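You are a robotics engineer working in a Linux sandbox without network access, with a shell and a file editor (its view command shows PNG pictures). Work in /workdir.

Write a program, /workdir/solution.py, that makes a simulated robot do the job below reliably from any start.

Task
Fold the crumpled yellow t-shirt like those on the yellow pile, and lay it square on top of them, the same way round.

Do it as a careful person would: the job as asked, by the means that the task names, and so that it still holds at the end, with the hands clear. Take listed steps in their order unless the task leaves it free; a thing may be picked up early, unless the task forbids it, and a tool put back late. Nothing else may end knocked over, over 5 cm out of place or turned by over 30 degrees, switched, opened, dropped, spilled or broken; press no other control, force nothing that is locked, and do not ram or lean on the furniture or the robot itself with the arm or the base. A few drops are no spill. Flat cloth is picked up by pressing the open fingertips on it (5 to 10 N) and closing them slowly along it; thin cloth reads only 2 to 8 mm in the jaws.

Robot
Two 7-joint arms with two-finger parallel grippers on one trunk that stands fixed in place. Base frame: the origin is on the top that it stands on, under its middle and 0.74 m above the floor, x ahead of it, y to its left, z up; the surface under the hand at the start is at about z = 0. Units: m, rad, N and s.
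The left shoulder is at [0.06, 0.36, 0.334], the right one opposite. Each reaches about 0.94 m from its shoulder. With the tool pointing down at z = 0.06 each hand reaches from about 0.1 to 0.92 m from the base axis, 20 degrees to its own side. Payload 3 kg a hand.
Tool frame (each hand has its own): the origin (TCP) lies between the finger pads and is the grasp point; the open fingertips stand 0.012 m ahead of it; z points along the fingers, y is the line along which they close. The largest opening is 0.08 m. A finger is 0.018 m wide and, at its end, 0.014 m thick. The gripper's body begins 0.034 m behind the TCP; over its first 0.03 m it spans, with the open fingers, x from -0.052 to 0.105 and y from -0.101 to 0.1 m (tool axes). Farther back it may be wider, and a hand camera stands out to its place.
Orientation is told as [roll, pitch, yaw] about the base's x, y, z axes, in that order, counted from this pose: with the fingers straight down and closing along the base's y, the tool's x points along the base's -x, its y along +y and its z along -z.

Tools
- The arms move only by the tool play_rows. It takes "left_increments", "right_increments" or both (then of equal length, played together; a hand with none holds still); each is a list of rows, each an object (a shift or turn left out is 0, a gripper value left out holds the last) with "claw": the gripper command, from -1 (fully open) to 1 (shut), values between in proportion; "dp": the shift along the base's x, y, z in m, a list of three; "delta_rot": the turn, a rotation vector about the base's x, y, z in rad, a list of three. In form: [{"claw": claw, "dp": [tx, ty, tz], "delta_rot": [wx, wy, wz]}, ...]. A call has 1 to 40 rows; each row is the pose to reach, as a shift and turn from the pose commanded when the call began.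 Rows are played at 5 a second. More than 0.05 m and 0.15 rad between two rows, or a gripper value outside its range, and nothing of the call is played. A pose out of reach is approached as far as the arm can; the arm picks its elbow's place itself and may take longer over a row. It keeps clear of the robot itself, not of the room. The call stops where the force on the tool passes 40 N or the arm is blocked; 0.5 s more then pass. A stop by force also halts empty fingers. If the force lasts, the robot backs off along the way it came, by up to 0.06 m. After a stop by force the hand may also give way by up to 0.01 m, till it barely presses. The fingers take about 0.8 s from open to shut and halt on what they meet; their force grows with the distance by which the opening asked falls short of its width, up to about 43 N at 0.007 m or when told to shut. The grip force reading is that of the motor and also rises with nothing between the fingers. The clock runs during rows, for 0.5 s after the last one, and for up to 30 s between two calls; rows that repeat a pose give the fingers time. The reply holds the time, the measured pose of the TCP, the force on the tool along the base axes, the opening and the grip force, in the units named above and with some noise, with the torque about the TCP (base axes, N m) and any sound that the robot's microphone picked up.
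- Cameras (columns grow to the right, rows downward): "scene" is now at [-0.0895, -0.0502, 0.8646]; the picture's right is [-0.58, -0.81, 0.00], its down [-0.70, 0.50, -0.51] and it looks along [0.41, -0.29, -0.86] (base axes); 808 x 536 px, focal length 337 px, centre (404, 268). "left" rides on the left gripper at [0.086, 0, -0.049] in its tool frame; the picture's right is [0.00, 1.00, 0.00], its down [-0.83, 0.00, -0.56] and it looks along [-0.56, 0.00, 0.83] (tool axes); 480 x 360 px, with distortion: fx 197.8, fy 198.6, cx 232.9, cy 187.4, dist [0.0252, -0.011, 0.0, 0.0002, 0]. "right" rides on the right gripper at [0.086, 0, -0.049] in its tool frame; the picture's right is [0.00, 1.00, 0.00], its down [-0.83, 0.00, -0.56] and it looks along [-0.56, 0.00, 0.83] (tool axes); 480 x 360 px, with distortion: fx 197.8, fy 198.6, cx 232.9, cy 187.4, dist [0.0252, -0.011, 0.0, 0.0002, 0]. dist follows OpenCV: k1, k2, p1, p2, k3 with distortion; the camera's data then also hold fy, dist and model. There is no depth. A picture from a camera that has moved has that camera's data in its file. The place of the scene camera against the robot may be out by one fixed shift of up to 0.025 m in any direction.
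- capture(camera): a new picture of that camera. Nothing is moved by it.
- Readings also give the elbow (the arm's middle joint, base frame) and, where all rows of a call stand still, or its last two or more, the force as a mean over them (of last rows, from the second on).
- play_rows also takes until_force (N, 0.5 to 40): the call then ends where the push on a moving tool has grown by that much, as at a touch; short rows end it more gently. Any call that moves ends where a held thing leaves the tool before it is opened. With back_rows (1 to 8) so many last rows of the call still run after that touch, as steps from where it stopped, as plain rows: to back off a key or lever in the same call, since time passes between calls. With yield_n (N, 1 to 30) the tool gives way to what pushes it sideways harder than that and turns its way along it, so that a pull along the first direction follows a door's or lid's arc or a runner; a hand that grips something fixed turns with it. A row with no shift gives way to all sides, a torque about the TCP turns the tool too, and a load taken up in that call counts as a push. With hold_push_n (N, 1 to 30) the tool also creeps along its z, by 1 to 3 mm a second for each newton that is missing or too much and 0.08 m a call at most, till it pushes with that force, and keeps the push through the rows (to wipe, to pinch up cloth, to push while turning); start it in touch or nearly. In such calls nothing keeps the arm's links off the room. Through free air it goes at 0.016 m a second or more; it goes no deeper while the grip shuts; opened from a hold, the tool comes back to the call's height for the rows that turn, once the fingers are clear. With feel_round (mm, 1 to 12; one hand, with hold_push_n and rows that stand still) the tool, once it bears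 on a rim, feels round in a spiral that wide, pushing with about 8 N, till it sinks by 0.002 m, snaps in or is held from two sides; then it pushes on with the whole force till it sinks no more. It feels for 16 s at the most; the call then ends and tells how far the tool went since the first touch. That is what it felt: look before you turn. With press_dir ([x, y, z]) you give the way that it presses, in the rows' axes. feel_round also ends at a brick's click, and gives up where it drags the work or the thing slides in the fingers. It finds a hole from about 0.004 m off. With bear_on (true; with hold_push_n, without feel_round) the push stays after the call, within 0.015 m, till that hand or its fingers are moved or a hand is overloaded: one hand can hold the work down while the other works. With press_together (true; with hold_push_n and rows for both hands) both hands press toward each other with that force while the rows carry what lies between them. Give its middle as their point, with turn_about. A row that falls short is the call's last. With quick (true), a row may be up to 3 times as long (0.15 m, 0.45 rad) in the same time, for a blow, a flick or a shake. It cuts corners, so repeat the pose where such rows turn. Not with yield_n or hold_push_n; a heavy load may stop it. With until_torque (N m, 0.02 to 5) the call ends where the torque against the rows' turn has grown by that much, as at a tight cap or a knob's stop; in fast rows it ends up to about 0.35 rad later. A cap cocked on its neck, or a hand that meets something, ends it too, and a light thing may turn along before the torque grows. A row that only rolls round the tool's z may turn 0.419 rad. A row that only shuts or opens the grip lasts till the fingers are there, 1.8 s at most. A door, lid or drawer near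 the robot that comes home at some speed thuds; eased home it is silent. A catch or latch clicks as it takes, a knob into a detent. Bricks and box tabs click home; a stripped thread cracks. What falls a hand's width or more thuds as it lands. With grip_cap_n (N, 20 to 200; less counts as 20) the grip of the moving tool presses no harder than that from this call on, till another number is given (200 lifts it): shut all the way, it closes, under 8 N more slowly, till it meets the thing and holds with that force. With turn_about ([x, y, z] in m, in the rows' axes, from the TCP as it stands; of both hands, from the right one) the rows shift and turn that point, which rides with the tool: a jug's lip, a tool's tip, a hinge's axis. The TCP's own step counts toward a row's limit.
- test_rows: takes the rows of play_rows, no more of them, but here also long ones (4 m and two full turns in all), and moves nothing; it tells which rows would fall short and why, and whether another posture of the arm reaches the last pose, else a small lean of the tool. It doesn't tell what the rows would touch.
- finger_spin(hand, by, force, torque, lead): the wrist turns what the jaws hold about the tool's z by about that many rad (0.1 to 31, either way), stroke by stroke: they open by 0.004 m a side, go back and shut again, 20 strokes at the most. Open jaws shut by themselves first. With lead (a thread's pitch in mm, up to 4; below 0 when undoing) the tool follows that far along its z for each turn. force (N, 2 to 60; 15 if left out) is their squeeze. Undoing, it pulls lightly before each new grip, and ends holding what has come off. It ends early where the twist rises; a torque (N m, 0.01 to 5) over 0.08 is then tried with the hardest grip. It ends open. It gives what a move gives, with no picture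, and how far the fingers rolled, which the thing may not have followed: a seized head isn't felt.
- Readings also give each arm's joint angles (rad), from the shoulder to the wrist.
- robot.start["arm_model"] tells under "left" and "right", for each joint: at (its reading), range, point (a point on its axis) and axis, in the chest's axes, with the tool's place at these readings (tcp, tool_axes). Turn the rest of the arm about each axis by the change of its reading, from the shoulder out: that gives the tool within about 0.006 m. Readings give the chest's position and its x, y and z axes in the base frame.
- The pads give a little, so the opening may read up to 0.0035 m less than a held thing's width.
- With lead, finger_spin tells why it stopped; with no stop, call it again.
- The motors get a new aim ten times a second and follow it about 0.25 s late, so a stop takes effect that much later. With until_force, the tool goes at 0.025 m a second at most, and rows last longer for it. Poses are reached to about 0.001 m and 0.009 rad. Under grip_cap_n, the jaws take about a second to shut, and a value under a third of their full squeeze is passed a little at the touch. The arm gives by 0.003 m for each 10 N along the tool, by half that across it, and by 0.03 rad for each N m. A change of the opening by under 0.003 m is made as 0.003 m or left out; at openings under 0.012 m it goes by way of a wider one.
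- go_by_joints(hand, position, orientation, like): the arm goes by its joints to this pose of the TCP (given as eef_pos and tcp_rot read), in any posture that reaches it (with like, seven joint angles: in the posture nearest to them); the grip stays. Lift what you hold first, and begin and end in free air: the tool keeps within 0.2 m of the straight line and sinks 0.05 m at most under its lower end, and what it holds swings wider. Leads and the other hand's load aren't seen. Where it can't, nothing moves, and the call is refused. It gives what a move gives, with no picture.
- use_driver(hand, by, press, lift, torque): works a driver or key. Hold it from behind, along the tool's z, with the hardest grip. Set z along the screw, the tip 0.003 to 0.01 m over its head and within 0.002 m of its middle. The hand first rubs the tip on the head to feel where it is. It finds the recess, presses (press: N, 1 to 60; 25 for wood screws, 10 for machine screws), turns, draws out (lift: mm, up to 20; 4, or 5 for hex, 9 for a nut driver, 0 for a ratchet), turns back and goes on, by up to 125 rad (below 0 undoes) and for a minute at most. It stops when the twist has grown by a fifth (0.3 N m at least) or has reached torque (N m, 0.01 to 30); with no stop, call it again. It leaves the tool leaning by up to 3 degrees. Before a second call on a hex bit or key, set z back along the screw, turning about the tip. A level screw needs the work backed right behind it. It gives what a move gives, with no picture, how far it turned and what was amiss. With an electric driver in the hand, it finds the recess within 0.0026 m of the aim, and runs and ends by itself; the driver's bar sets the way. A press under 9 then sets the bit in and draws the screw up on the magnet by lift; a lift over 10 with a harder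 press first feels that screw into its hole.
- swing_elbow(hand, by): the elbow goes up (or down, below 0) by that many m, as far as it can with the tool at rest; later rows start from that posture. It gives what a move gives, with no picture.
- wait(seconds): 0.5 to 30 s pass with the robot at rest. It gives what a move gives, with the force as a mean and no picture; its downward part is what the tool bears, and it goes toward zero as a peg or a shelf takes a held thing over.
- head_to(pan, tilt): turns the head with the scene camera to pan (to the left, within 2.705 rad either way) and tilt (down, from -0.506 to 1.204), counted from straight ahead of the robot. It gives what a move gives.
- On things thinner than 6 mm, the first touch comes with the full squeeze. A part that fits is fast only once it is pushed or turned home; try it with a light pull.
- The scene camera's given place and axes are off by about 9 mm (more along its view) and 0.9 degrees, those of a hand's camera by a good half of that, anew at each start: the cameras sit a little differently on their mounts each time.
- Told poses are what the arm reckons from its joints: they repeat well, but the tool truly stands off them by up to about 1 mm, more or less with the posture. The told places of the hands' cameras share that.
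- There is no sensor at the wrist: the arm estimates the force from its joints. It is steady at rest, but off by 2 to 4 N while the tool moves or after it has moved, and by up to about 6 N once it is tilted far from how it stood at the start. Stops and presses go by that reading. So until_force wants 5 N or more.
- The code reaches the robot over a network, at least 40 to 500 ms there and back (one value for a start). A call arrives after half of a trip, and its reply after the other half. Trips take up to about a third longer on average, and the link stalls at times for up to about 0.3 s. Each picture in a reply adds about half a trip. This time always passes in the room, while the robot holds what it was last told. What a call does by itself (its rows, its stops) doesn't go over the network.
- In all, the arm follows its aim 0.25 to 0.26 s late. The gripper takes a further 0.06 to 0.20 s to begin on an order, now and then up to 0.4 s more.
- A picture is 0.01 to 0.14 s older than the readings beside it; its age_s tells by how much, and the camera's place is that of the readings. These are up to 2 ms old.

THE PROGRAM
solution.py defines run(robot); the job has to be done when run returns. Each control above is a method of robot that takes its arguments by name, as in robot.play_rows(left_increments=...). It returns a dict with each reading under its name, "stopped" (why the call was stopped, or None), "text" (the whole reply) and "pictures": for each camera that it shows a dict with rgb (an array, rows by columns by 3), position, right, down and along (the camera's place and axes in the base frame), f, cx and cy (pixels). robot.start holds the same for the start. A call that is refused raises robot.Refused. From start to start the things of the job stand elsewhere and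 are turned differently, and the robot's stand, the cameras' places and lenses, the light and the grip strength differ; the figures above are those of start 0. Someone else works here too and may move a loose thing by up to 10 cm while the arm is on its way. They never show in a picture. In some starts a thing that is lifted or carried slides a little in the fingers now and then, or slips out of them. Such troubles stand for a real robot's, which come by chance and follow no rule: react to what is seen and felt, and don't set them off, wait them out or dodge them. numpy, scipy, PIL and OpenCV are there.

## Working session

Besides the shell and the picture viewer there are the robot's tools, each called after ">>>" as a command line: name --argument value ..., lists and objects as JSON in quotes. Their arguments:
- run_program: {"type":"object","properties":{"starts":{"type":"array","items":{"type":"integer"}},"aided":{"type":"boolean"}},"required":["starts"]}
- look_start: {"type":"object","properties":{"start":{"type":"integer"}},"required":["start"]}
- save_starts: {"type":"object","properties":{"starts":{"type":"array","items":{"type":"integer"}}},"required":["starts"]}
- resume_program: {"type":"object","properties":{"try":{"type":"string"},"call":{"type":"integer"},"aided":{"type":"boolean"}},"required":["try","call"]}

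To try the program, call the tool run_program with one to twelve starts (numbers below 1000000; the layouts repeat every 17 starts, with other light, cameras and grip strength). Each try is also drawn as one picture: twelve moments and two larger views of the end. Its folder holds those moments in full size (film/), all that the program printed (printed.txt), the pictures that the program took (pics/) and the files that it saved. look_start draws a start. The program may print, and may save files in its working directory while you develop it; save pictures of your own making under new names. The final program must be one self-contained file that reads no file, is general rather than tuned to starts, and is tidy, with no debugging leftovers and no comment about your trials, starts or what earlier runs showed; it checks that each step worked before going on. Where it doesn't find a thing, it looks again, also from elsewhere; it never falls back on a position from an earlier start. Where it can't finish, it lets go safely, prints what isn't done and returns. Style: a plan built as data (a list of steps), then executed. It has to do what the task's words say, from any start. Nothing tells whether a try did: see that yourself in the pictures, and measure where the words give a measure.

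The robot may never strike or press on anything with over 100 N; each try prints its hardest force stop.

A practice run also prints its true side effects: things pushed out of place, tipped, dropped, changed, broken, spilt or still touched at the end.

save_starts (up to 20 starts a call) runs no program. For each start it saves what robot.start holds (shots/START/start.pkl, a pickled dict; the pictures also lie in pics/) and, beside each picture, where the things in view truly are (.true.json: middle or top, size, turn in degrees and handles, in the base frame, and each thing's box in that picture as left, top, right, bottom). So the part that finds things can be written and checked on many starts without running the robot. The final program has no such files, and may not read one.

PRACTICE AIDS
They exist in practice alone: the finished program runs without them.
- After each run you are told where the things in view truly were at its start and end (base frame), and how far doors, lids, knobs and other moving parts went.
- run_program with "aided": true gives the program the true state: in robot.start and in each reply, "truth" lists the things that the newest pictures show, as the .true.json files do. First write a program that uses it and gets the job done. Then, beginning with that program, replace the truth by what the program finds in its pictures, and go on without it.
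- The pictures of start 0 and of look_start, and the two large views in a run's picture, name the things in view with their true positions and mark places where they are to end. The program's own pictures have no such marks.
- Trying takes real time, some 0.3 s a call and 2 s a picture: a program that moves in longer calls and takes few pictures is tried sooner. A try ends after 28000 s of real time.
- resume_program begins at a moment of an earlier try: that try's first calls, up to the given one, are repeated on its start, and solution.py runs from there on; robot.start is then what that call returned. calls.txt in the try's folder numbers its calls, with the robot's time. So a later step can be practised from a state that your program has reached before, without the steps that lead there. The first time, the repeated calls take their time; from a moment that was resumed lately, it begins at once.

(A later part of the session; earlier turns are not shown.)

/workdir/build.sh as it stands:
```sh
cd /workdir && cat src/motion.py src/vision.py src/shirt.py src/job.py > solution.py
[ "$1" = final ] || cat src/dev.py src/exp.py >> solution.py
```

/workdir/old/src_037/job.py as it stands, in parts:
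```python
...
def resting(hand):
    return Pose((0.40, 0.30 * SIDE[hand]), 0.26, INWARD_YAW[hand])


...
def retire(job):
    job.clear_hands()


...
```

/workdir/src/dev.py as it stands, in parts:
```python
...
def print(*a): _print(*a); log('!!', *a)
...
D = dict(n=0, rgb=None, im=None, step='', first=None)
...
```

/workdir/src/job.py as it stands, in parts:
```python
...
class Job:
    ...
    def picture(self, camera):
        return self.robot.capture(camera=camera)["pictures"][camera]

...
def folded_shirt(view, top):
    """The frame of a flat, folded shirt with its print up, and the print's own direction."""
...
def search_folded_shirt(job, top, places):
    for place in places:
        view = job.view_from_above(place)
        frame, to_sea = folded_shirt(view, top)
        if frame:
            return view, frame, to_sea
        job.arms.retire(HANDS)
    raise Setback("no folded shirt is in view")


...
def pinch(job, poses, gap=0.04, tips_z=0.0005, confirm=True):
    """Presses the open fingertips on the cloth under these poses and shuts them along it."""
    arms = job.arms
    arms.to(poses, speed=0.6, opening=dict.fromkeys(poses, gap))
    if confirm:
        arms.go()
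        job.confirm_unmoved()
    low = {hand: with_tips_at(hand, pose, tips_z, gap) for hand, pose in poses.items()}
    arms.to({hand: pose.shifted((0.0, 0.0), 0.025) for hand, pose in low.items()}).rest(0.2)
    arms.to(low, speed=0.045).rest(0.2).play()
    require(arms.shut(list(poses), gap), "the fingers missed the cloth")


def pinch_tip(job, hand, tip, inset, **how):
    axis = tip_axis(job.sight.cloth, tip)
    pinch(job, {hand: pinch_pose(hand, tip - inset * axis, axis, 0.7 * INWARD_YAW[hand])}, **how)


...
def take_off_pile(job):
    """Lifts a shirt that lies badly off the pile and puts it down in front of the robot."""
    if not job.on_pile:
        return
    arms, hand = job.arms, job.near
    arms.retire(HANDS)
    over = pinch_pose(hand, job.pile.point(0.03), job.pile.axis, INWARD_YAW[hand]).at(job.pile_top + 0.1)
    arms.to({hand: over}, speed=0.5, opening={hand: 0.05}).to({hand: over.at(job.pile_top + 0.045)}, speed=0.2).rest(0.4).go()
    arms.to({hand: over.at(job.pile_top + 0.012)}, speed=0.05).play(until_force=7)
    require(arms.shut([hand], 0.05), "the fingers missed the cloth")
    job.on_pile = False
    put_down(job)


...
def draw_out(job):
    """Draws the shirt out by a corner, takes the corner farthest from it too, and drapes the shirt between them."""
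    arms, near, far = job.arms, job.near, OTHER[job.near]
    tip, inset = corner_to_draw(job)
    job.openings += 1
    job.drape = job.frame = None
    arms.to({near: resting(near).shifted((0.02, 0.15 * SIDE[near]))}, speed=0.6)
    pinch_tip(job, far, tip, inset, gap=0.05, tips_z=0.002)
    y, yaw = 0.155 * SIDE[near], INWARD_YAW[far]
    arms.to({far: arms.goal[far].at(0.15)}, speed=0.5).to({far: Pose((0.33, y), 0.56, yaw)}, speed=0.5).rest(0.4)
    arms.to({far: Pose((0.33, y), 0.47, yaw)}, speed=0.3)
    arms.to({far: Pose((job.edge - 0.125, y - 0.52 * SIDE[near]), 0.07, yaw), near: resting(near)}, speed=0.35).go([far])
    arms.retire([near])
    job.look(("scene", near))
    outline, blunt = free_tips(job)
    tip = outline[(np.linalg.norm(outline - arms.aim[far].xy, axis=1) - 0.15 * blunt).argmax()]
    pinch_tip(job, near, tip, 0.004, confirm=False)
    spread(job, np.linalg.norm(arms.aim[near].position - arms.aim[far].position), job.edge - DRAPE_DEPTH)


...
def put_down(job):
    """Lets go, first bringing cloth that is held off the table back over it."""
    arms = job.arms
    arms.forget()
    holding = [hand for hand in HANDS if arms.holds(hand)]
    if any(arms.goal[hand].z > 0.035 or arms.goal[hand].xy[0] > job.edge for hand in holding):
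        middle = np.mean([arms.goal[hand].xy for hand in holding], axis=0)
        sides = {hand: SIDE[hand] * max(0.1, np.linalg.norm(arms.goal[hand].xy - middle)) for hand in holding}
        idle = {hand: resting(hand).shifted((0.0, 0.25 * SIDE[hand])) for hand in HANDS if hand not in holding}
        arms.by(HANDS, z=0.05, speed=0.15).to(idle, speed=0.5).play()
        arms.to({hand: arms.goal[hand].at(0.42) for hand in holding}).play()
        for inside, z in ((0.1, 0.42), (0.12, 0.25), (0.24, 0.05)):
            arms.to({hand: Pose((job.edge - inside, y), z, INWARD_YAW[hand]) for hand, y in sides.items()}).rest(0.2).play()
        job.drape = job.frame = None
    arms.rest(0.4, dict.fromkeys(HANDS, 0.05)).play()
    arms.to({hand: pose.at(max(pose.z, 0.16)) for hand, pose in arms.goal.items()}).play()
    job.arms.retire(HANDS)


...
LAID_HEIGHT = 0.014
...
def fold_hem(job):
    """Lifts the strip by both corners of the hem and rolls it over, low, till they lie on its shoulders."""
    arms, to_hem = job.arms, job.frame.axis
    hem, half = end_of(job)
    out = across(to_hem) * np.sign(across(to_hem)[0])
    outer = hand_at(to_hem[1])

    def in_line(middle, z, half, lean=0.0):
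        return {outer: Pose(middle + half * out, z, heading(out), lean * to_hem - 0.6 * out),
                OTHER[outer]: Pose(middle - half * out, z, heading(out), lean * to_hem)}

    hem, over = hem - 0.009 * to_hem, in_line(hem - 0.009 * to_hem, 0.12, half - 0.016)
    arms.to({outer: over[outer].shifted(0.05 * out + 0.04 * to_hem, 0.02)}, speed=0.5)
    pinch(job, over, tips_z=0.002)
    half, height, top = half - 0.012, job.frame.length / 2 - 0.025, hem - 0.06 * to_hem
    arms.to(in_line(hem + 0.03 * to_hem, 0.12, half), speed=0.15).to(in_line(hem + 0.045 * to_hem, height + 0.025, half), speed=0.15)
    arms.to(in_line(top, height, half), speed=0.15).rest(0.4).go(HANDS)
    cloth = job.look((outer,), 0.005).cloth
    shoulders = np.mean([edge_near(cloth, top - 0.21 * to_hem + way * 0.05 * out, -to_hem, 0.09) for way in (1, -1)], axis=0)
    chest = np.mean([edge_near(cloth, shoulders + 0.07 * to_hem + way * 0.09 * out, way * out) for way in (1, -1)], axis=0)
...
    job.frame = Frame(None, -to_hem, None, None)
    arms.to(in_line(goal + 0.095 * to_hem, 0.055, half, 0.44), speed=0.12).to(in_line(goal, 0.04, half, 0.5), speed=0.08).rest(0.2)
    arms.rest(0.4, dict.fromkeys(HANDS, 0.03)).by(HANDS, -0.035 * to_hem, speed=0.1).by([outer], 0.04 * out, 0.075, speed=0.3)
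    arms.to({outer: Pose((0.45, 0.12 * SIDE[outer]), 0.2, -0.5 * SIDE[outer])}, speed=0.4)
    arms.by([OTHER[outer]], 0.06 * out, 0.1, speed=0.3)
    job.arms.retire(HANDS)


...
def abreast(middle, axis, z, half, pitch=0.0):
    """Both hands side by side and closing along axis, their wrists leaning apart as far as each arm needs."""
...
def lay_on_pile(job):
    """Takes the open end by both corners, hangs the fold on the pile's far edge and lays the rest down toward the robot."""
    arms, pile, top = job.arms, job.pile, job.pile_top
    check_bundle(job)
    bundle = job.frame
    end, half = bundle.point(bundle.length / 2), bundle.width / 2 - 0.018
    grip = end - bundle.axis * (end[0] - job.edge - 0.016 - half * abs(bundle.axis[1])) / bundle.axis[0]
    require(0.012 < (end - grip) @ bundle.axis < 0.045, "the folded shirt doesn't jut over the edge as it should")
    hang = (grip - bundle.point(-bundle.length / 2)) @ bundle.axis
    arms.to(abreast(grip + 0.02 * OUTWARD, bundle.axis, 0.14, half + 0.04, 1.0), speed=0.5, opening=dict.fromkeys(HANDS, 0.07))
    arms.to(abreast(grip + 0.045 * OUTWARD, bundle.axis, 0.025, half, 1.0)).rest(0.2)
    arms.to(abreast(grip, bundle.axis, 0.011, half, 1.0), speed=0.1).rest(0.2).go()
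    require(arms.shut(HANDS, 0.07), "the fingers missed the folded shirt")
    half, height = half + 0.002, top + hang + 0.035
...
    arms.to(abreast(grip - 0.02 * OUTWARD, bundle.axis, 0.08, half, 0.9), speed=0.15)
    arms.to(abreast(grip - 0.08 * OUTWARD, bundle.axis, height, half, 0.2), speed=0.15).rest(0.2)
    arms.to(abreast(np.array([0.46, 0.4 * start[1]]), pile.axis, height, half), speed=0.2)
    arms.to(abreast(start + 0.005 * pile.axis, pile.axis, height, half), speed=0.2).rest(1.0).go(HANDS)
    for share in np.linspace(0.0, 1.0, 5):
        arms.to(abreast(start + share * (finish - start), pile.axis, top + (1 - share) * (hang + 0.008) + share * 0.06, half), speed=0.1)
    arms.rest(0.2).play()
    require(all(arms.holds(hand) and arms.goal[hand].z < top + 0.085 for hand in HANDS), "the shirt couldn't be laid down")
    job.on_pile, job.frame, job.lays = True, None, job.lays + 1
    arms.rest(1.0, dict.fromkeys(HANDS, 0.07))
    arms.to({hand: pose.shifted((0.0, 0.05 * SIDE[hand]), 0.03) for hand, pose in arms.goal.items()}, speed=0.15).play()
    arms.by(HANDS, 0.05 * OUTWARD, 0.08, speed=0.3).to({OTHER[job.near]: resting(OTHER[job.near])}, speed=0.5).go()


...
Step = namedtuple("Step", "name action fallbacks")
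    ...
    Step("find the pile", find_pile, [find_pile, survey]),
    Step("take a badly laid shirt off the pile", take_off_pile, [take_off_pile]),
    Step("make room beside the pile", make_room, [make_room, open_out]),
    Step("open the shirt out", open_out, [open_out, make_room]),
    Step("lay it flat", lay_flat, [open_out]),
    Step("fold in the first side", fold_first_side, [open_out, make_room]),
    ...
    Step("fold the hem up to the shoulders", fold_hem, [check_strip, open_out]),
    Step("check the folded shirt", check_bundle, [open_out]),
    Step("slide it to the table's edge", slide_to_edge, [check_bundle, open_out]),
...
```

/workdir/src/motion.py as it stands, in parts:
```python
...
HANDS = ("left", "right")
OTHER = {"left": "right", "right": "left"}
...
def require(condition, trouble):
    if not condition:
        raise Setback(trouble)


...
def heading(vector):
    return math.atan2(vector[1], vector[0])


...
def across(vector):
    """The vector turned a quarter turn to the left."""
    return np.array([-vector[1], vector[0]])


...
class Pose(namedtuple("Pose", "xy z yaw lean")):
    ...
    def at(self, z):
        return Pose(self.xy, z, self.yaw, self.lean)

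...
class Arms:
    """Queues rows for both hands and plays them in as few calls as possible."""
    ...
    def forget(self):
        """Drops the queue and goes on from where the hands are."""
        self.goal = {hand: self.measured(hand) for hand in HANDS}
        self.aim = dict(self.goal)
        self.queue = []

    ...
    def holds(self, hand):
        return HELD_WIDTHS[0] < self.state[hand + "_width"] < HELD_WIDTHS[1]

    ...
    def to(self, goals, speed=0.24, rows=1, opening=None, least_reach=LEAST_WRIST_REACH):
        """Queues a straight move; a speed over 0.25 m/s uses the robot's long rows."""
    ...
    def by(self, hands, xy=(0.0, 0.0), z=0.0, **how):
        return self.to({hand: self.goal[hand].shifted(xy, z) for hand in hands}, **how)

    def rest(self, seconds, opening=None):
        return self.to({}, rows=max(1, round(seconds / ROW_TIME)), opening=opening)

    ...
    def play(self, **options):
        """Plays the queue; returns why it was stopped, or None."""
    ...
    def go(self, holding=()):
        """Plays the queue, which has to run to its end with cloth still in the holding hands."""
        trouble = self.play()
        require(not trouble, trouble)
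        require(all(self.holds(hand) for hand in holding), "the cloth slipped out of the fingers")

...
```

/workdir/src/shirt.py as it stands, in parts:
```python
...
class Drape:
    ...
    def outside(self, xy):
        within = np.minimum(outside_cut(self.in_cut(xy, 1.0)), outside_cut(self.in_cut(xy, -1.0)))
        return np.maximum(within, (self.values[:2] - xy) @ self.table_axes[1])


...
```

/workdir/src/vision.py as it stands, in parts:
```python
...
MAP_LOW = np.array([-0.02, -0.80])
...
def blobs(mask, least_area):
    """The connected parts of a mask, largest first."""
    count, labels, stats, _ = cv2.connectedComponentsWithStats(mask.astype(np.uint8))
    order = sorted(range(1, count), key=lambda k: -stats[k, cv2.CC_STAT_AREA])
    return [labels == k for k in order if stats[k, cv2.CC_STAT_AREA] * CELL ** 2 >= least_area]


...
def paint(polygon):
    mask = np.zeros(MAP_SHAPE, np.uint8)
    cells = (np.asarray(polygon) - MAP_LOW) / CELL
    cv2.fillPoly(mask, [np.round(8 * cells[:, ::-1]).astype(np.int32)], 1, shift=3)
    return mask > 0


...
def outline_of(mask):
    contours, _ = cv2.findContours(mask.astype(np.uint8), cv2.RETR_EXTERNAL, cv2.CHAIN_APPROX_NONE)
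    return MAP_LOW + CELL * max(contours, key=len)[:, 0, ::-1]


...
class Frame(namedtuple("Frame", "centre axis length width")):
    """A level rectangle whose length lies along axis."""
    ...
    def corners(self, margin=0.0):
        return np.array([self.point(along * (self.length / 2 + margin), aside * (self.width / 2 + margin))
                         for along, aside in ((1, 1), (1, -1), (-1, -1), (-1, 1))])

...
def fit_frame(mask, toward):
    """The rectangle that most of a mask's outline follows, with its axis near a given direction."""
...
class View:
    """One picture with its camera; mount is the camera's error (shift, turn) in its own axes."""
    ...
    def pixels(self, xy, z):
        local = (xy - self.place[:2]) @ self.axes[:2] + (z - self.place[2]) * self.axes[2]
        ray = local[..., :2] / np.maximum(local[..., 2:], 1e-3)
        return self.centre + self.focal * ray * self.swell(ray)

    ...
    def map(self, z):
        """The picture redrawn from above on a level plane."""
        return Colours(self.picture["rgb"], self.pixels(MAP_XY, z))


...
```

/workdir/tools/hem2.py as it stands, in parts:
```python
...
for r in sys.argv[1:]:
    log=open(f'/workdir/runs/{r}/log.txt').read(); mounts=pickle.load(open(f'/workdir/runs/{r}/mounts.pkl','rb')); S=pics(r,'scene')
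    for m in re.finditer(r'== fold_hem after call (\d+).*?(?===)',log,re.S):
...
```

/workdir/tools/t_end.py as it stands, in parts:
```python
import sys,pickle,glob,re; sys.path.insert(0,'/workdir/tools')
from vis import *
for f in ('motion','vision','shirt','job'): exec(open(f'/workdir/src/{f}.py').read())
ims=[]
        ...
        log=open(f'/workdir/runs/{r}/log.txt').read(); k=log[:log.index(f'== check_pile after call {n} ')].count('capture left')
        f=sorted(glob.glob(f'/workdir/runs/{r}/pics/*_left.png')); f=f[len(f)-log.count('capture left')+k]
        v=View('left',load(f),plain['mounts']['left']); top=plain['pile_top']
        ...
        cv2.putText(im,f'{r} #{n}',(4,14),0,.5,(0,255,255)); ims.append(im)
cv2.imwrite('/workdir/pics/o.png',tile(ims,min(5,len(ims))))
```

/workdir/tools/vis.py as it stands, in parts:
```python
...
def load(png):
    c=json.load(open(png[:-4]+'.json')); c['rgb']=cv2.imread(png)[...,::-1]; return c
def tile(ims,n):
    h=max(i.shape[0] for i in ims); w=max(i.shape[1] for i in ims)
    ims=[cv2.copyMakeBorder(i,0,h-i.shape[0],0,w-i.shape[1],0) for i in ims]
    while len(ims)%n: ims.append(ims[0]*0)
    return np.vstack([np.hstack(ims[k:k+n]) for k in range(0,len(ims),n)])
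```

```bash
cd /workdir && cat > tools/t_last.py <<'E'
# t_last.py RUNDIRS: the last left-hand picture that shows the whole print, seen from above (no pickles needed)
import sys,pickle,glob,re,os; sys.path.insert(0,'/workdir/tools')
from vis import *
for f in ('motion','vision','shirt','job'): exec(open(f'/workdir/src/{f}.py').read())
ims=[]
for r in sys.argv[1:]:
    mp=f'/workdir/runs/{r}/mounts.pkl'
    mount=pickle.load(open(mp,'rb'))['left'] if os.path.exists(mp) else np.zeros(6)
    for f in sorted(glob.glob(f'/workdir/runs/{r}/pics/*_left.png'))[::-1]:
        p=load(f)
        if p['along'][2]>-0.97: continue
        v=View('left',p,mount); top=0.042
        laid,sea=folded_shirt(v,top+LAID_HEIGHT)
        if laid: break
    m=v.map(top+0.006); cloth=blobs(ndimage.binary_fill_holes(m.cloth&paint(laid.corners(0.1))),0.0)[0]; o=outline_of(cloth)
    loc=(o-laid.centre)@np.column_stack([laid.axis,across(laid.axis)]); own=fit_frame(cloth,laid.axis)
    print(r,f[-12:],'extent %.3f x %.3f own %.3f x %.3f stray %.3f out %.3f'%(*np.ptp(loc,axis=0),own.length,own.width,own.outside(o[np.abs(loc[:,1])>.07]).max(),laid.outside(o).max()),laid.centre.round(3),round(math.degrees(heading(laid.axis)),1))
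    xs=np.arange(.16,-.16,-.0008); ys=np.arange(.14,-.14,-.0008); G=own.centre+xs[:,None,None]*laid.axis+ys[None,:,None]*across(laid.axis)
    uv=v.pixels(G,top+.006).astype(np.float32); im=cv2.remap(np.ascontiguousarray(v.picture['rgb'][...,::-1]),uv[...,0],uv[...,1],cv2.INTER_CUBIC)
    for mg,c in((0,(0,160,0)),(.015,(0,0,255))): cv2.rectangle(im,(int((.14-.0945-mg)/.0008),int((.16-.1145-mg)/.0008)),(int((.14+.0945+mg)/.0008),int((.16+.1145+mg)/.0008)),c,1)
    cv2.putText(im,r,(4,14),0,.5,(0,255,255)); ims.append(im)
cv2.imwrite('/workdir/pics/o.png',tile(ims,min(4,len(ims))))
E
python3 tools/t_last.py 045_start51 046_start68 046_start85 083_start102 083_start70 045_start50 044_start36 044_start49
```

```text
045_start51 414_left.png extent 0.237 x 0.209 own 0.227 x 0.200 stray 0.005 out 0.013 [0.263 0.185] -2.0
046_start68 192_left.png extent 0.223 x 0.210 own 0.213 x 0.196 stray 0.010 out 0.020 [0.275 0.198] 2.6
046_start85 259_left.png extent 0.229 x 0.198 own 0.222 x 0.195 stray 0.002 out 0.009 [0.276 0.189] 1.7
083_start102 158_left.png extent 0.225 x 0.191 own 0.217 x 0.187 stray 0.003 out 0.005 [0.274 0.2  ] 2.8
083_start70 163_left.png extent 0.222 x 0.202 own 0.211 x 0.199 stray 0.002 out 0.015 [0.311 0.608] 1.2
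045_start50 148_left.png extent 0.233 x 0.207 own 0.224 x 0.200 stray 0.005 out 0.011 [0.3  0.66] 2.3
044_start36 305_left.png extent 0.223 x 0.212 own 0.218 x 0.206 stray 0.004 out 0.015 [0.307 0.603] 4.2
044_start49 150_left.png extent 0.220 x 0.198 own 0.215 x 0.195 stray 0.002 out 0.008 [0.307 0.554] 4.3
```

View /workdir/pics/o.png

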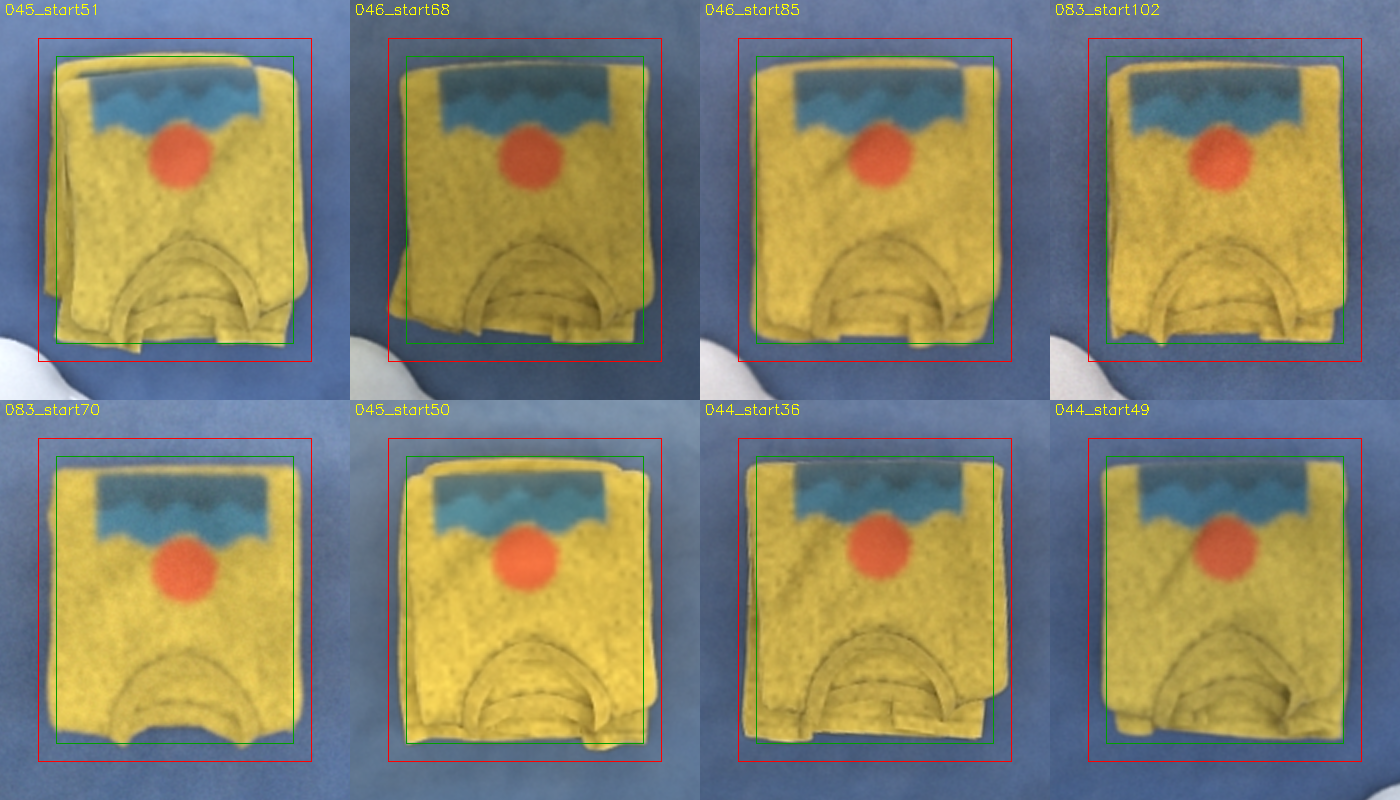

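```bash
cd /workdir && python3 - <<'E'
v=open('src/vision.py').read()
v=v.replace('''cv2.CHAIN_APPROX_NONE)
    return MAP_LOW''','''cv2.CHAIN_APPROX_NONE)
    require(contours, "the shirt isn't on the table")
    return MAP_LOW''')
open('src/vision.py','w').write(v)
s=open('src/job.py').read()
def rep(a,b):
    global s
    assert s.count(a)==1,(a,s.count(a)); s=s.replace(a,b)
rep('''    job.frame = Frame(None, -to_hem, None, None)
    arms.to(in_line(goal + 0.095''','''    arms.to(in_line(goal + 0.095''')
rep('''    arms.by([OTHER[outer]], 0.06 * out, 0.1, speed=0.3)
    job.arms.retire(HANDS)
''','''    arms.by([OTHER[outer]], 0.06 * out, 0.1, speed=0.3).retire(HANDS)
    job.frame = Frame(None, -to_hem, None, None)
''')
rep('''.rest(1.0).go(HANDS)
    for share''','''.rest(1.0).go(HANDS)
    job.on_pile, job.frame = True, None
    for share''')
rep("    job.on_pile, job.frame, job.lays = True, None, job.lays + 1\n","    job.lays += 1\n")
rep("resting(OTHER[job.near])}, speed=0.5).go()","resting(OTHER[job.near])}, speed=0.5).play()")
rep('''    job.on_pile = False
    put_down(job)''','''    put_down(job)''')
rep('''.rest(0.2).play()
        job.drape = job.frame = None
''','''.rest(0.2).play()
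        job.drape, job.frame, job.on_pile = None, None, False
''')
rep('''    pinch_tip(job, far, tip, inset, gap=0.05, tips_z=0.002)
''','''    pinch_tip(job, far, tip, inset, gap=0.05, tips_z=0.002)
    job.on_pile = False
''')
rep('take_off_pile, [take_off_pile]),','take_off_pile, [take_off_pile, open_out]),')
rep('open_out, [open_out, make_room]),\n    Step("lay it','open_out, [open_out, take_off_pile]),\n    Step("lay it')
rep('check_bundle, [open_out]),','check_bundle, [take_off_pile]),')
s=s.replace("    job.arms.retire(HANDS)\n    job.measure_drape","    arms.retire(HANDS)\n    job.measure_drape")
open('src/job.py','w').write(s)
E
grep -n "job.arms.retire" src/job.py; grep "^==" runs/083_start52/log.txt; awk 'length>135' src/*.py | grep -v "^ *\(s =\|log\|def _\)" | cut -c1-60 | head
```

```text
135:        job.arms.retire(HANDS)
194:    job.arms.retire(HANDS)
202:    job.arms.retire(HANDS)
397:    job.arms.retire(HANDS)
486:    job.arms.retire(HANDS)
515:    job.arms.retire(HANDS)
654:    job.arms.retire(HANDS)
== survey after call 0 clock 0
== find_pile after call 5 clock 7.0
== take_off_pile after call 11 clock 14.4
== make_room after call 11 clock 14.4
== open_out after call 13 clock 17.7
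== lay_flat after call 45 clock 94.1
== fold_first_side after call 55 clock 122.3
== fold_second_side after call 75 clock 171.7
== check_strip after call 86 clock 196.9
== shift_strip after call 86 clock 196.9
== fold_hem after call 86 clock 196.9
== check_bundle after call 95 clock 226.0
== slide_to_edge after call 95 clock 226.0
== fetch_pile after call 101 clock 239.5
== lay_on_pile after call 105 clock 245.8
== smooth_collar after call 112 clock 272.3
== check_pile after call 116 clock 282.5
== return_pile after call 117 clock 284.9
== clear_hands after call 117 clock 284.9
        self._r = robot; self.start = robot.start; self.Refu
                        s += f"\n      {h[0]} {res[h+'_eef_p
    cv2.putText(im, f"{START}/{D['n']} {D['step']}", (2, 12)
    draw(D['rgb'], None, r[1].centre[1]); mark(lines=[(job.p
                     {k: getattr(job, k) and tuple(getattr(j
    job = Job(Log(robot)); plain, tuples, drape, job.arms.ta
        arms.to(abreast(start + share * (finish - start), pi
```

```bash
cd /workdir && python3 - <<'E'
s=open('src/job.py').read()
def rep(a,b):
    global s
    assert s.count(a)==1,(a,s.count(a)); s=s.replace(a,b)
rep('''        job.drape, job.frame, job.on_pile = None, None, False
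''','''        job.drape = job.frame = None
''')
rep('''at(0.42) for hand in holding}).play()
''','''at(0.42) for hand in holding}).play()
        job.on_pile = job.on_pile and not any(arms.holds(hand) for hand in holding)
''')
rep('''"the fingers missed the cloth")
    put_down(job)
''','''"the fingers missed the cloth")
    put_down(job)
    require(not job.on_pile, "the cloth slipped out of the fingers")
''')
rep('''    for share in np.linspace(0.0, 1.0, 5):
        arms.to(abreast(start + share * (finish - start), pile.axis, top + (1 - share) * (hang + 0.008) + share * 0.06, half), speed=0.1)
''','''    for middle, z in zip(np.linspace(start, finish, 5), top + np.linspace(hang + 0.008, 0.06, 5)):
        arms.to(abreast(middle, pile.axis, z, half), speed=0.1)
''')
L=s.split('\n')
import re
# use the local name where the function has one
out=[];has=False
for l in L:
    if l.startswith('def '): has=False
    if re.match(r'    arms(, .*)? = job\.arms',l): has=True
    out.append(l.replace('job.arms.retire','arms.retire') if has else l)
open('src/job.py','w').write('\n'.join(out))
E
cat > src/exp.py <<'E'
PATIENCE = 4
RESUME = '083_start52/job_105_lay_on_pile.pkl'
STOP_AT = ('lay_flat',)
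_play = Arms.play
def play(self, **o):
    if D['step'] == 'lay_on_pile' and not D.get('lost') and self.queue and all(self.holds(h) for h in HANDS) and self.aim['left'].z > 0.2 and self.aim['left'].xy[1] > 0.35:
        D['lost'] = True
        self.queue = self.queue[:len(self.queue) // 2]; _play(self); self.forget(); self.rest(0.4, dict.fromkeys(HANDS, 0.05))
    return _play(self, **o)
Arms.play = play
E
sh build.sh
```

```text
(no output)
```

>>> resume_program --try "083_start52" --call 105

```text
start 52: the program ran to its end; ended at 537 s after 112 calls; force stops 3, the hardest at 40 N; side effects: none; picture: runs/084_start52/film.png
truly, at the start (base frame, m): yellow t-shirt middle [0.228, -0.074, 0.026], its own corners (two of the hem, then the upper outer ends) [[0.211, -0.066, 0.001], [0.237, -0.127, 0.001], [0.255, -0.165, 0.005], [0.172, 0.007, 0.001]], the middle of its top edge [0.214, -0.188, 0.001], 24% lying open
truly, at the end (base frame, m): yellow t-shirt middle [0.288, 0.005, 0.006], its own corners (two of the hem, then the upper outer ends) [[0.375, 0.028, 0.012], [0.192, 0.242, 0.025], [0.484, 0.124, 0.007], [0.193, -0.245, 0.015]], the middle of its top edge [0.403, -0.124, 0.002], 68% lying open; folded yellow t-shirt middle [0.304, 0.356, 0.031], turned 91.0 degrees; folded yellow t-shirt middle [0.294, 0.351, 0.01], turned 88.0 degrees
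Couldn't jump: jump
Couldn't lay the shirt on the pile: the shirt couldn't be laid down
Couldn't check the folded shirt: the shirt has come unfolded
Couldn't open the shirt out: the shoulders don't come free
```

```bash
cd /workdir && grep "^==\|^  >\|^!!" runs/084_*/log.txt; cat tools/dbg.py; python3 tools/dbg.py 84
```

```text
!! Couldn't jump: jump
== lay_on_pile after call 0 clock 0
  > 0.211x0.190 +0.003 -0.012 -2.0
!! Couldn't lay the shirt on the pile: the shirt couldn't be laid down
== check_bundle after call 9 clock 271.8
!! Couldn't check the folded shirt: the shirt has come unfolded
== take_off_pile after call 12 clock 276.1
== make_room after call 25 clock 311.3
  > [0.302 0.352] 1.2 sea 2.5
== open_out after call 28 clock 317.1
  > e0.0519
  > e0.0427
  > e0.0069
!! Couldn't open the shirt out: the shoulders don't come free
== open_out after call 81 clock 453.5
  > e0.0076
  > e0.0021
== lay_flat after call 111 clock 536.5
import sys,glob
sys.path.insert(0,'/workdir/tools')
from vis import *
import re,os; os.system('rm -f /workdir/pics/o.png')
n=int(sys.argv[1]); only=[int(x) for x in sys.argv[2].split(',')] if len(sys.argv)>2 and sys.argv[2]!='-' else None
lo=int(sys.argv[3]) if len(sys.argv)>3 else 0; hi=int(sys.argv[4]) if len(sys.argv)>4 else 999
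runs=sorted(glob.glob(f'/workdir/runs/{n:03d}_*'),key=lambda r:int(re.search(r'start(\d+)',r).group(1)))
ims=[]
for r in runs:
    if only and int(re.search(r'start(\d+)',r).group(1)) not in only: continue
    fs=sorted(glob.glob(r+'/dbg*.png'))[lo:hi]
    for f in fs:
        im=cv2.imread(f)
        if im.shape[1]==900:
            t=im[:20,195:575].copy(); im=im[:270,335:715].copy(); im[-20:]=t
        ims.append(im)
im=tile(ims,max(1,min(len(ims),1900//max(i.shape[1] for i in ims))))
cv2.imwrite('/workdir/pics/o.png',im)
```

View /workdir/pics/o.png

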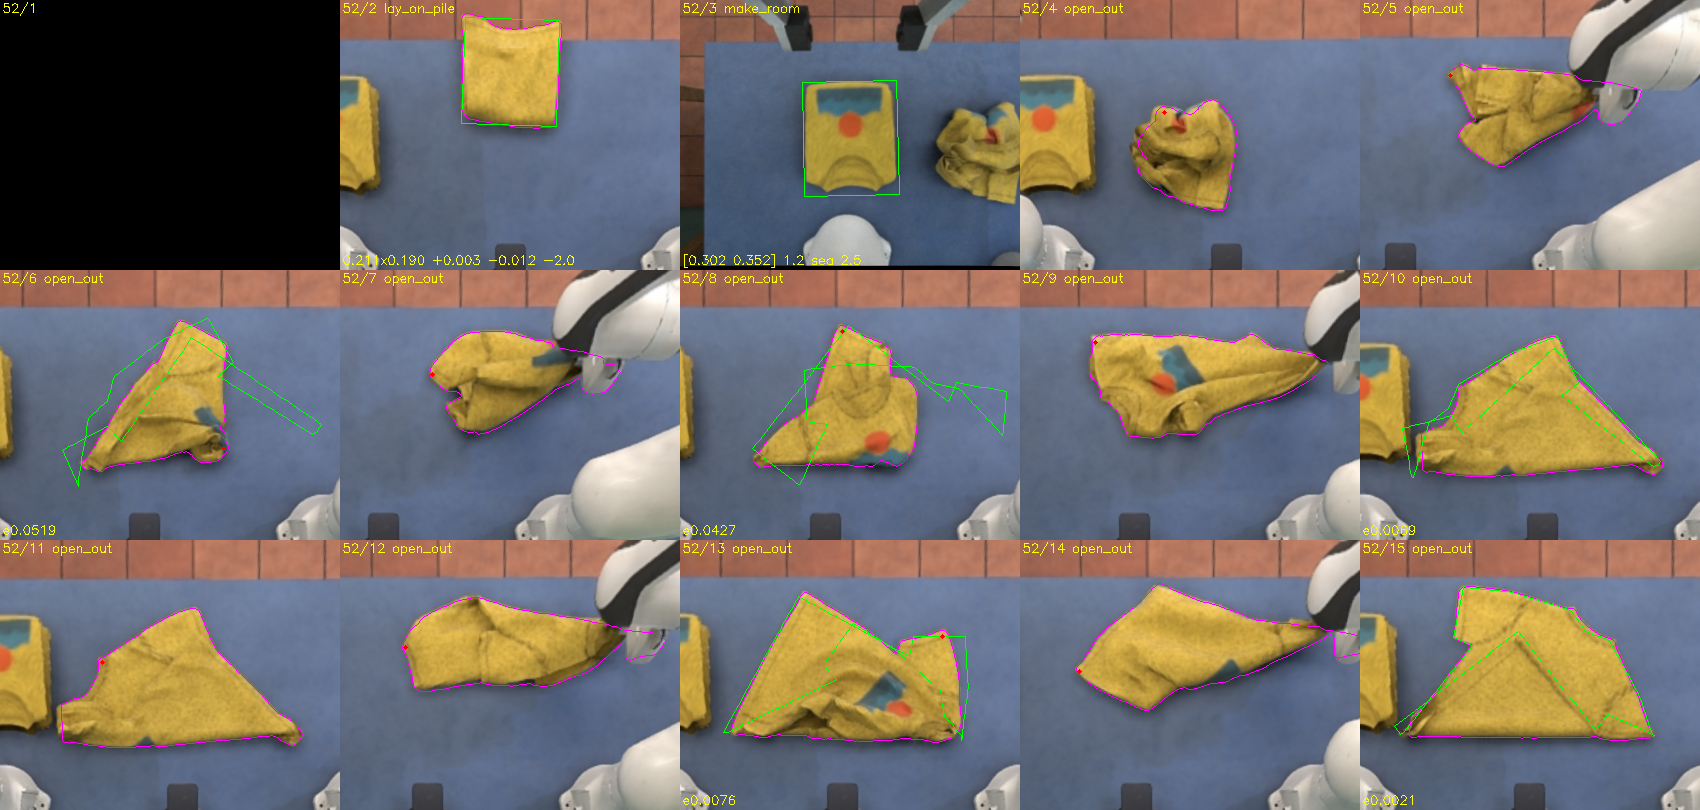

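```bash
cd /workdir && echo "PATIENCE = 9" > src/exp.py && sh build.sh final && cp -r src old/src_final1 && python3 -c "
import ast,re
src=open('solution.py').read(); t=ast.parse(src)
names=[n.name for n in ast.walk(t) if isinstance(n,(ast.FunctionDef,ast.ClassDef))]+[x.id for n in t.body if isinstance(n,ast.Assign) for tg in n.targets for x in ast.walk(tg) if isinstance(x,ast.Name)]
print('unused:',[n for n in names if len(re.findall(r'\b'+n+r'\b',src))<2]); print(len(src.splitlines()),max(map(len,src.splitlines())))
"; grep -n "open(\|pickle\|log(\|import " solution.py; grep -n "#" solution.py | grep -v -- "-----" | cut -c1-170; sed -n '/^def fold_hem/,/^# ----/p;/^def lay_on_pile/,$p' solution.py
```

```text
unused: []
1289 134
3:import math
4:from collections import Counter, namedtuple
6:import cv2
7:import numpy as np
8:from scipy import ndimage, optimize
9:from scipy.spatial.transform import Rotation
382:    log = np.log(rgb + 8.0)
57:LEAST_WRIST_REACH = 0.245       # nearer to its shoulder, the arm swings its elbow round
59:MOST_BACK_TILT = 0.55           # of the upper arm: a wall stands close behind the robot
64:HELD_WIDTHS = (0.0006, 0.02)    # what shut jaws read with cloth between them
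484:# Points of the flat shirt are (down from the neck line, across from the middle), in m.
581:SUN_OFFSET = 0.026              # of the printed sun from a folded shirt's middle, away from the collar
582:SUN_DIP = 0.008                 # of the sun below the shirt's highest part
686:WORK_ROOM = 0.34                # the folding needs the pile's middle at least this far aside
687:TWO_HAND_REACH = 0.53           # both hands reach over a pile whose middle is up to this far aside
688:GOOD_PILE_X = 0.305             # nearer to the robot, the hands are cramped over the pile
791:BASE_CLEARANCE = 0.21           # a hand gets no nearer to the foot of an arm
792:DRAPE_DEPTH = 0.30              # with its crease this far inside the table's edge, a draped shirt's shoulders lie on the table
979:FOLD_LINE = 0.094               # of each side fold from the shirt's middle
980:CREASE_DEPTH = 0.295            # with the first fold this far inside the table's edge, the other sleeve juts over it
982:HALF_WIDTH = 0.158              # of the flat shirt's body
1236:# After a setback the plan goes on from one of the step's fallbacks, taking them in turn.
def fold_hem(job):
    """Lifts the strip by both corners of the hem and rolls it over, low, till they lie on its shoulders."""
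    arms, to_hem = job.arms, job.frame.axis
    hem, half = end_of(job)
    out = across(to_hem) * np.sign(across(to_hem)[0])
    outer = hand_at(to_hem[1])

    def in_line(middle, z, half, lean=0.0):
        return {outer: Pose(middle + half * out, z, heading(out), lean * to_hem - 0.6 * out),
                OTHER[outer]: Pose(middle - half * out, z, heading(out), lean * to_hem)}

    hem, over = hem - 0.009 * to_hem, in_line(hem - 0.009 * to_hem, 0.12, half - 0.016)
    arms.to({outer: over[outer].shifted(0.05 * out + 0.04 * to_hem, 0.02)}, speed=0.5)
    pinch(job, over, tips_z=0.002)
    half, height, top = half - 0.012, job.frame.length / 2 - 0.025, hem - 0.06 * to_hem
    arms.to(in_line(hem + 0.03 * to_hem, 0.12, half), speed=0.15).to(in_line(hem + 0.045 * to_hem, height + 0.025, half), speed=0.15)
    arms.to(in_line(top, height, half), speed=0.15).rest(0.4).go(HANDS)
    cloth = job.look((outer,), 0.005).cloth
    shoulders = np.mean([edge_near(cloth, top - 0.21 * to_hem + way * 0.05 * out, -to_hem, 0.09) for way in (1, -1)], axis=0)
    chest = np.mean([edge_near(cloth, shoulders + 0.07 * to_hem + way * 0.09 * out, way * out) for way in (1, -1)], axis=0)
    goal = chest - 0.031 * to_hem + 0.002 * out
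    arms.to(in_line(goal + 0.095 * to_hem, 0.055, half, 0.44), speed=0.12).to(in_line(goal, 0.04, half, 0.5), speed=0.08).rest(0.2)
    arms.rest(0.4, dict.fromkeys(HANDS, 0.03)).by(HANDS, -0.035 * to_hem, speed=0.1).by([outer], 0.04 * out, 0.075, speed=0.3)
    arms.to({outer: Pose((0.45, 0.12 * SIDE[outer]), 0.2, -0.5 * SIDE[outer])}, speed=0.4)
    arms.by([OTHER[outer]], 0.06 * out, 0.1, speed=0.3).retire(HANDS)
    job.frame = Frame(None, -to_hem, None, None)


# ---------------------------------------------------------------- laying it on the pile
def lay_on_pile(job):
    """Takes the open end by both corners, hangs the fold on the pile's far edge and lays the rest down toward the robot."""
    arms, pile, top = job.arms, job.pile, job.pile_top
    check_bundle(job)
    bundle = job.frame
    end, half = bundle.point(bundle.length / 2), bundle.width / 2 - 0.018
    grip = end - bundle.axis * (end[0] - job.edge - 0.016 - half * abs(bundle.axis[1])) / bundle.axis[0]
    require(0.012 < (end - grip) @ bundle.axis < 0.045, "the folded shirt doesn't jut over the edge as it should")
    hang = (grip - bundle.point(-bundle.length / 2)) @ bundle.axis
    arms.to(abreast(grip + 0.02 * OUTWARD, bundle.axis, 0.14, half + 0.04, 1.0), speed=0.5, opening=dict.fromkeys(HANDS, 0.07))
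    arms.to(abreast(grip + 0.045 * OUTWARD, bundle.axis, 0.025, half, 1.0)).rest(0.2)
    arms.to(abreast(grip, bundle.axis, 0.011, half, 1.0), speed=0.1).rest(0.2).go()
    require(arms.shut(HANDS, 0.07), "the fingers missed the folded shirt")
    half, height = half + 0.002, top + hang + 0.035
    start, finish = pile.point(FOLDED_LENGTH / 2 + 0.011), pile.point(-0.041)
    arms.to(abreast(grip - 0.02 * OUTWARD, bundle.axis, 0.08, half, 0.9), speed=0.15)
    arms.to(abreast(grip - 0.08 * OUTWARD, bundle.axis, height, half, 0.2), speed=0.15).rest(0.2)
    arms.to(abreast(np.array([0.46, 0.4 * start[1]]), pile.axis, height, half), speed=0.2)
    arms.to(abreast(start + 0.005 * pile.axis, pile.axis, height, half), speed=0.2).rest(1.0).go(HANDS)
    job.on_pile, job.frame = True, None
    for middle, z in zip(np.linspace(start, finish, 5), top + np.linspace(hang + 0.008, 0.06, 5)):
        arms.to(abreast(middle, pile.axis, z, half), speed=0.1)
    arms.rest(0.2).play()
    require(all(arms.holds(hand) and arms.goal[hand].z < top + 0.085 for hand in HANDS), "the shirt couldn't be laid down")
    job.lays += 1
    arms.rest(1.0, dict.fromkeys(HANDS, 0.07))
    arms.to({hand: pose.shifted((0.0, 0.05 * SIDE[hand]), 0.03) for hand, pose in arms.goal.items()}, speed=0.15).play()
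    arms.by(HANDS, 0.05 * OUTWARD, 0.08, speed=0.3).to({OTHER[job.near]: resting(OTHER[job.near])}, speed=0.5).play()


def smooth_collar(job):
    """Strokes the collar end flat with the open fingertips."""
    arms, hand, pile = job.arms, job.near, job.pile
    for aside in (0.025, -0.025):
        stroke = Pose(pile.point(-0.015, aside), job.pile_top + 0.036, heading(pile.axis), -0.8 * pile.axis)
        arms.to({hand: stroke.shifted(0.015 * pile.axis, 0.045)}, speed=0.4, opening={hand: 0.08}).to({hand: stroke}, speed=0.15).go()
        arms.by([hand], -0.1 * pile.axis, speed=0.08).play()
        arms.by([hand], z=0.045, speed=0.15)


def check_pile(job):
    """Measures the laid shirt against the pile; the first two lays have to keep a margin to the limits."""
    pile, margin = job.pile, 0.005 if job.lays < 3 else 0.0
    view, laid, to_sea = search_folded_shirt(job, job.pile_top + LAID_HEIGHT, round_pile(job))
    colours = view.map(job.pile_top + 0.006)
    cloth = blobs(ndimage.binary_fill_holes(colours.cloth & paint(pile.corners(0.1))), 0.0)[0]
    outline, sea = outline_of(cloth), blobs(colours.sea & cloth, 0.002)
    offset = np.abs([(laid.centre - pile.point(0.005)) @ way for way in (pile.axis, across(pile.axis))]).max()
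    turn = abs(wrap(heading(to_sea) - heading(job.pile_print)))
    require(sea and offset < 0.023 - margin and turn < 0.14 and pile.outside(outline).max() < 0.02 - margin,
            "the shirt doesn't lie square on the pile")
    fold = [edge_near(sea[0], laid.point(0.09, aside), pile.axis) for aside in (0.05, -0.05)]
    require(np.max((pile.point(FOLDED_LENGTH / 2) - fold) @ pile.axis) < 0.028 - margin, "the fold stops short of the pile's edge")
    beside_collar = outline[np.abs((outline - laid.centre) @ across(pile.axis)) > 0.07]
    require(fit_frame(cloth, pile.axis).outside(beside_collar).max() < 0.015 - margin, "a part of the shirt sticks out")


def clear_hands(job):
    job.arms.retire(HANDS)


# ---------------------------------------------------------------- the plan

# After a setback the plan goes on from one of the step's fallbacks, taking them in turn.
Step = namedtuple("Step", "name action fallbacks")

PLAN = [
    Step("survey the table", survey, [survey]),
    Step("find the pile", find_pile, [find_pile, survey]),
    Step("take a badly laid shirt off the pile", take_off_pile, [take_off_pile, open_out]),
    Step("make room beside the pile", make_room, [make_room, open_out]),
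    Step("open the shirt out", open_out, [open_out, take_off_pile]),
    Step("lay it flat", lay_flat, [open_out]),
    Step("fold in the first side", fold_first_side, [open_out, make_room]),
    Step("fold in the second side", fold_second_side, [open_out]),
    Step("check the side folds", check_strip, [open_out]),
    Step("give the hands room along the strip", shift_strip, [check_strip, open_out]),
    Step("fold the hem up to the shoulders", fold_hem, [check_strip, open_out]),
    Step("check the folded shirt", check_bundle, [take_off_pile]),
    Step("slide it to the table's edge", slide_to_edge, [check_bundle, open_out]),
    Step("bring the pile within reach of both hands", fetch_pile, [fetch_pile]),
    Step("lay the shirt on the pile", lay_on_pile, [check_bundle, take_off_pile]),
    Step("smooth the collar", smooth_collar, [smooth_collar, check_pile]),
    Step("check the pile", check_pile, [smooth_collar, take_off_pile]),
]
WIND_UP = [
    Step("put the pile back in its place", return_pile, [return_pile]),
    Step("clear the hands", clear_hands, [clear_hands]),
]


def execute(job, plan, patience):
    """Runs a plan, bearing with that many setbacks; returns the names of the steps that aren't done."""
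    actions, setbacks, index = [step.action for step in plan], Counter(), 0
    troubles = (Setback, job.robot.Refused)
    while index < len(plan):
        step = plan[index]
        try:
            step.action(job)
            index += 1
        except troubles as trouble:
            print("Couldn't %s: %s" % (step.name, trouble))
            try:
                put_down(job)
            except troubles as trouble:
                print("Couldn't clear the hands: %s" % trouble)
            if sum(setbacks.values()) >= patience:
                break
            index = actions.index(step.fallbacks[setbacks[step.name] % len(step.fallbacks)])
            setbacks[step.name] += 1
    return [step.name for step in plan[index:]]


def run(robot):
    job = Job(robot)
    undone = execute(job, PLAN, patience=22) + execute(job, WIND_UP, patience=3)
    print("Not done: " + "; ".join(undone) if undone else "The shirt lies folded on the pile.")
```

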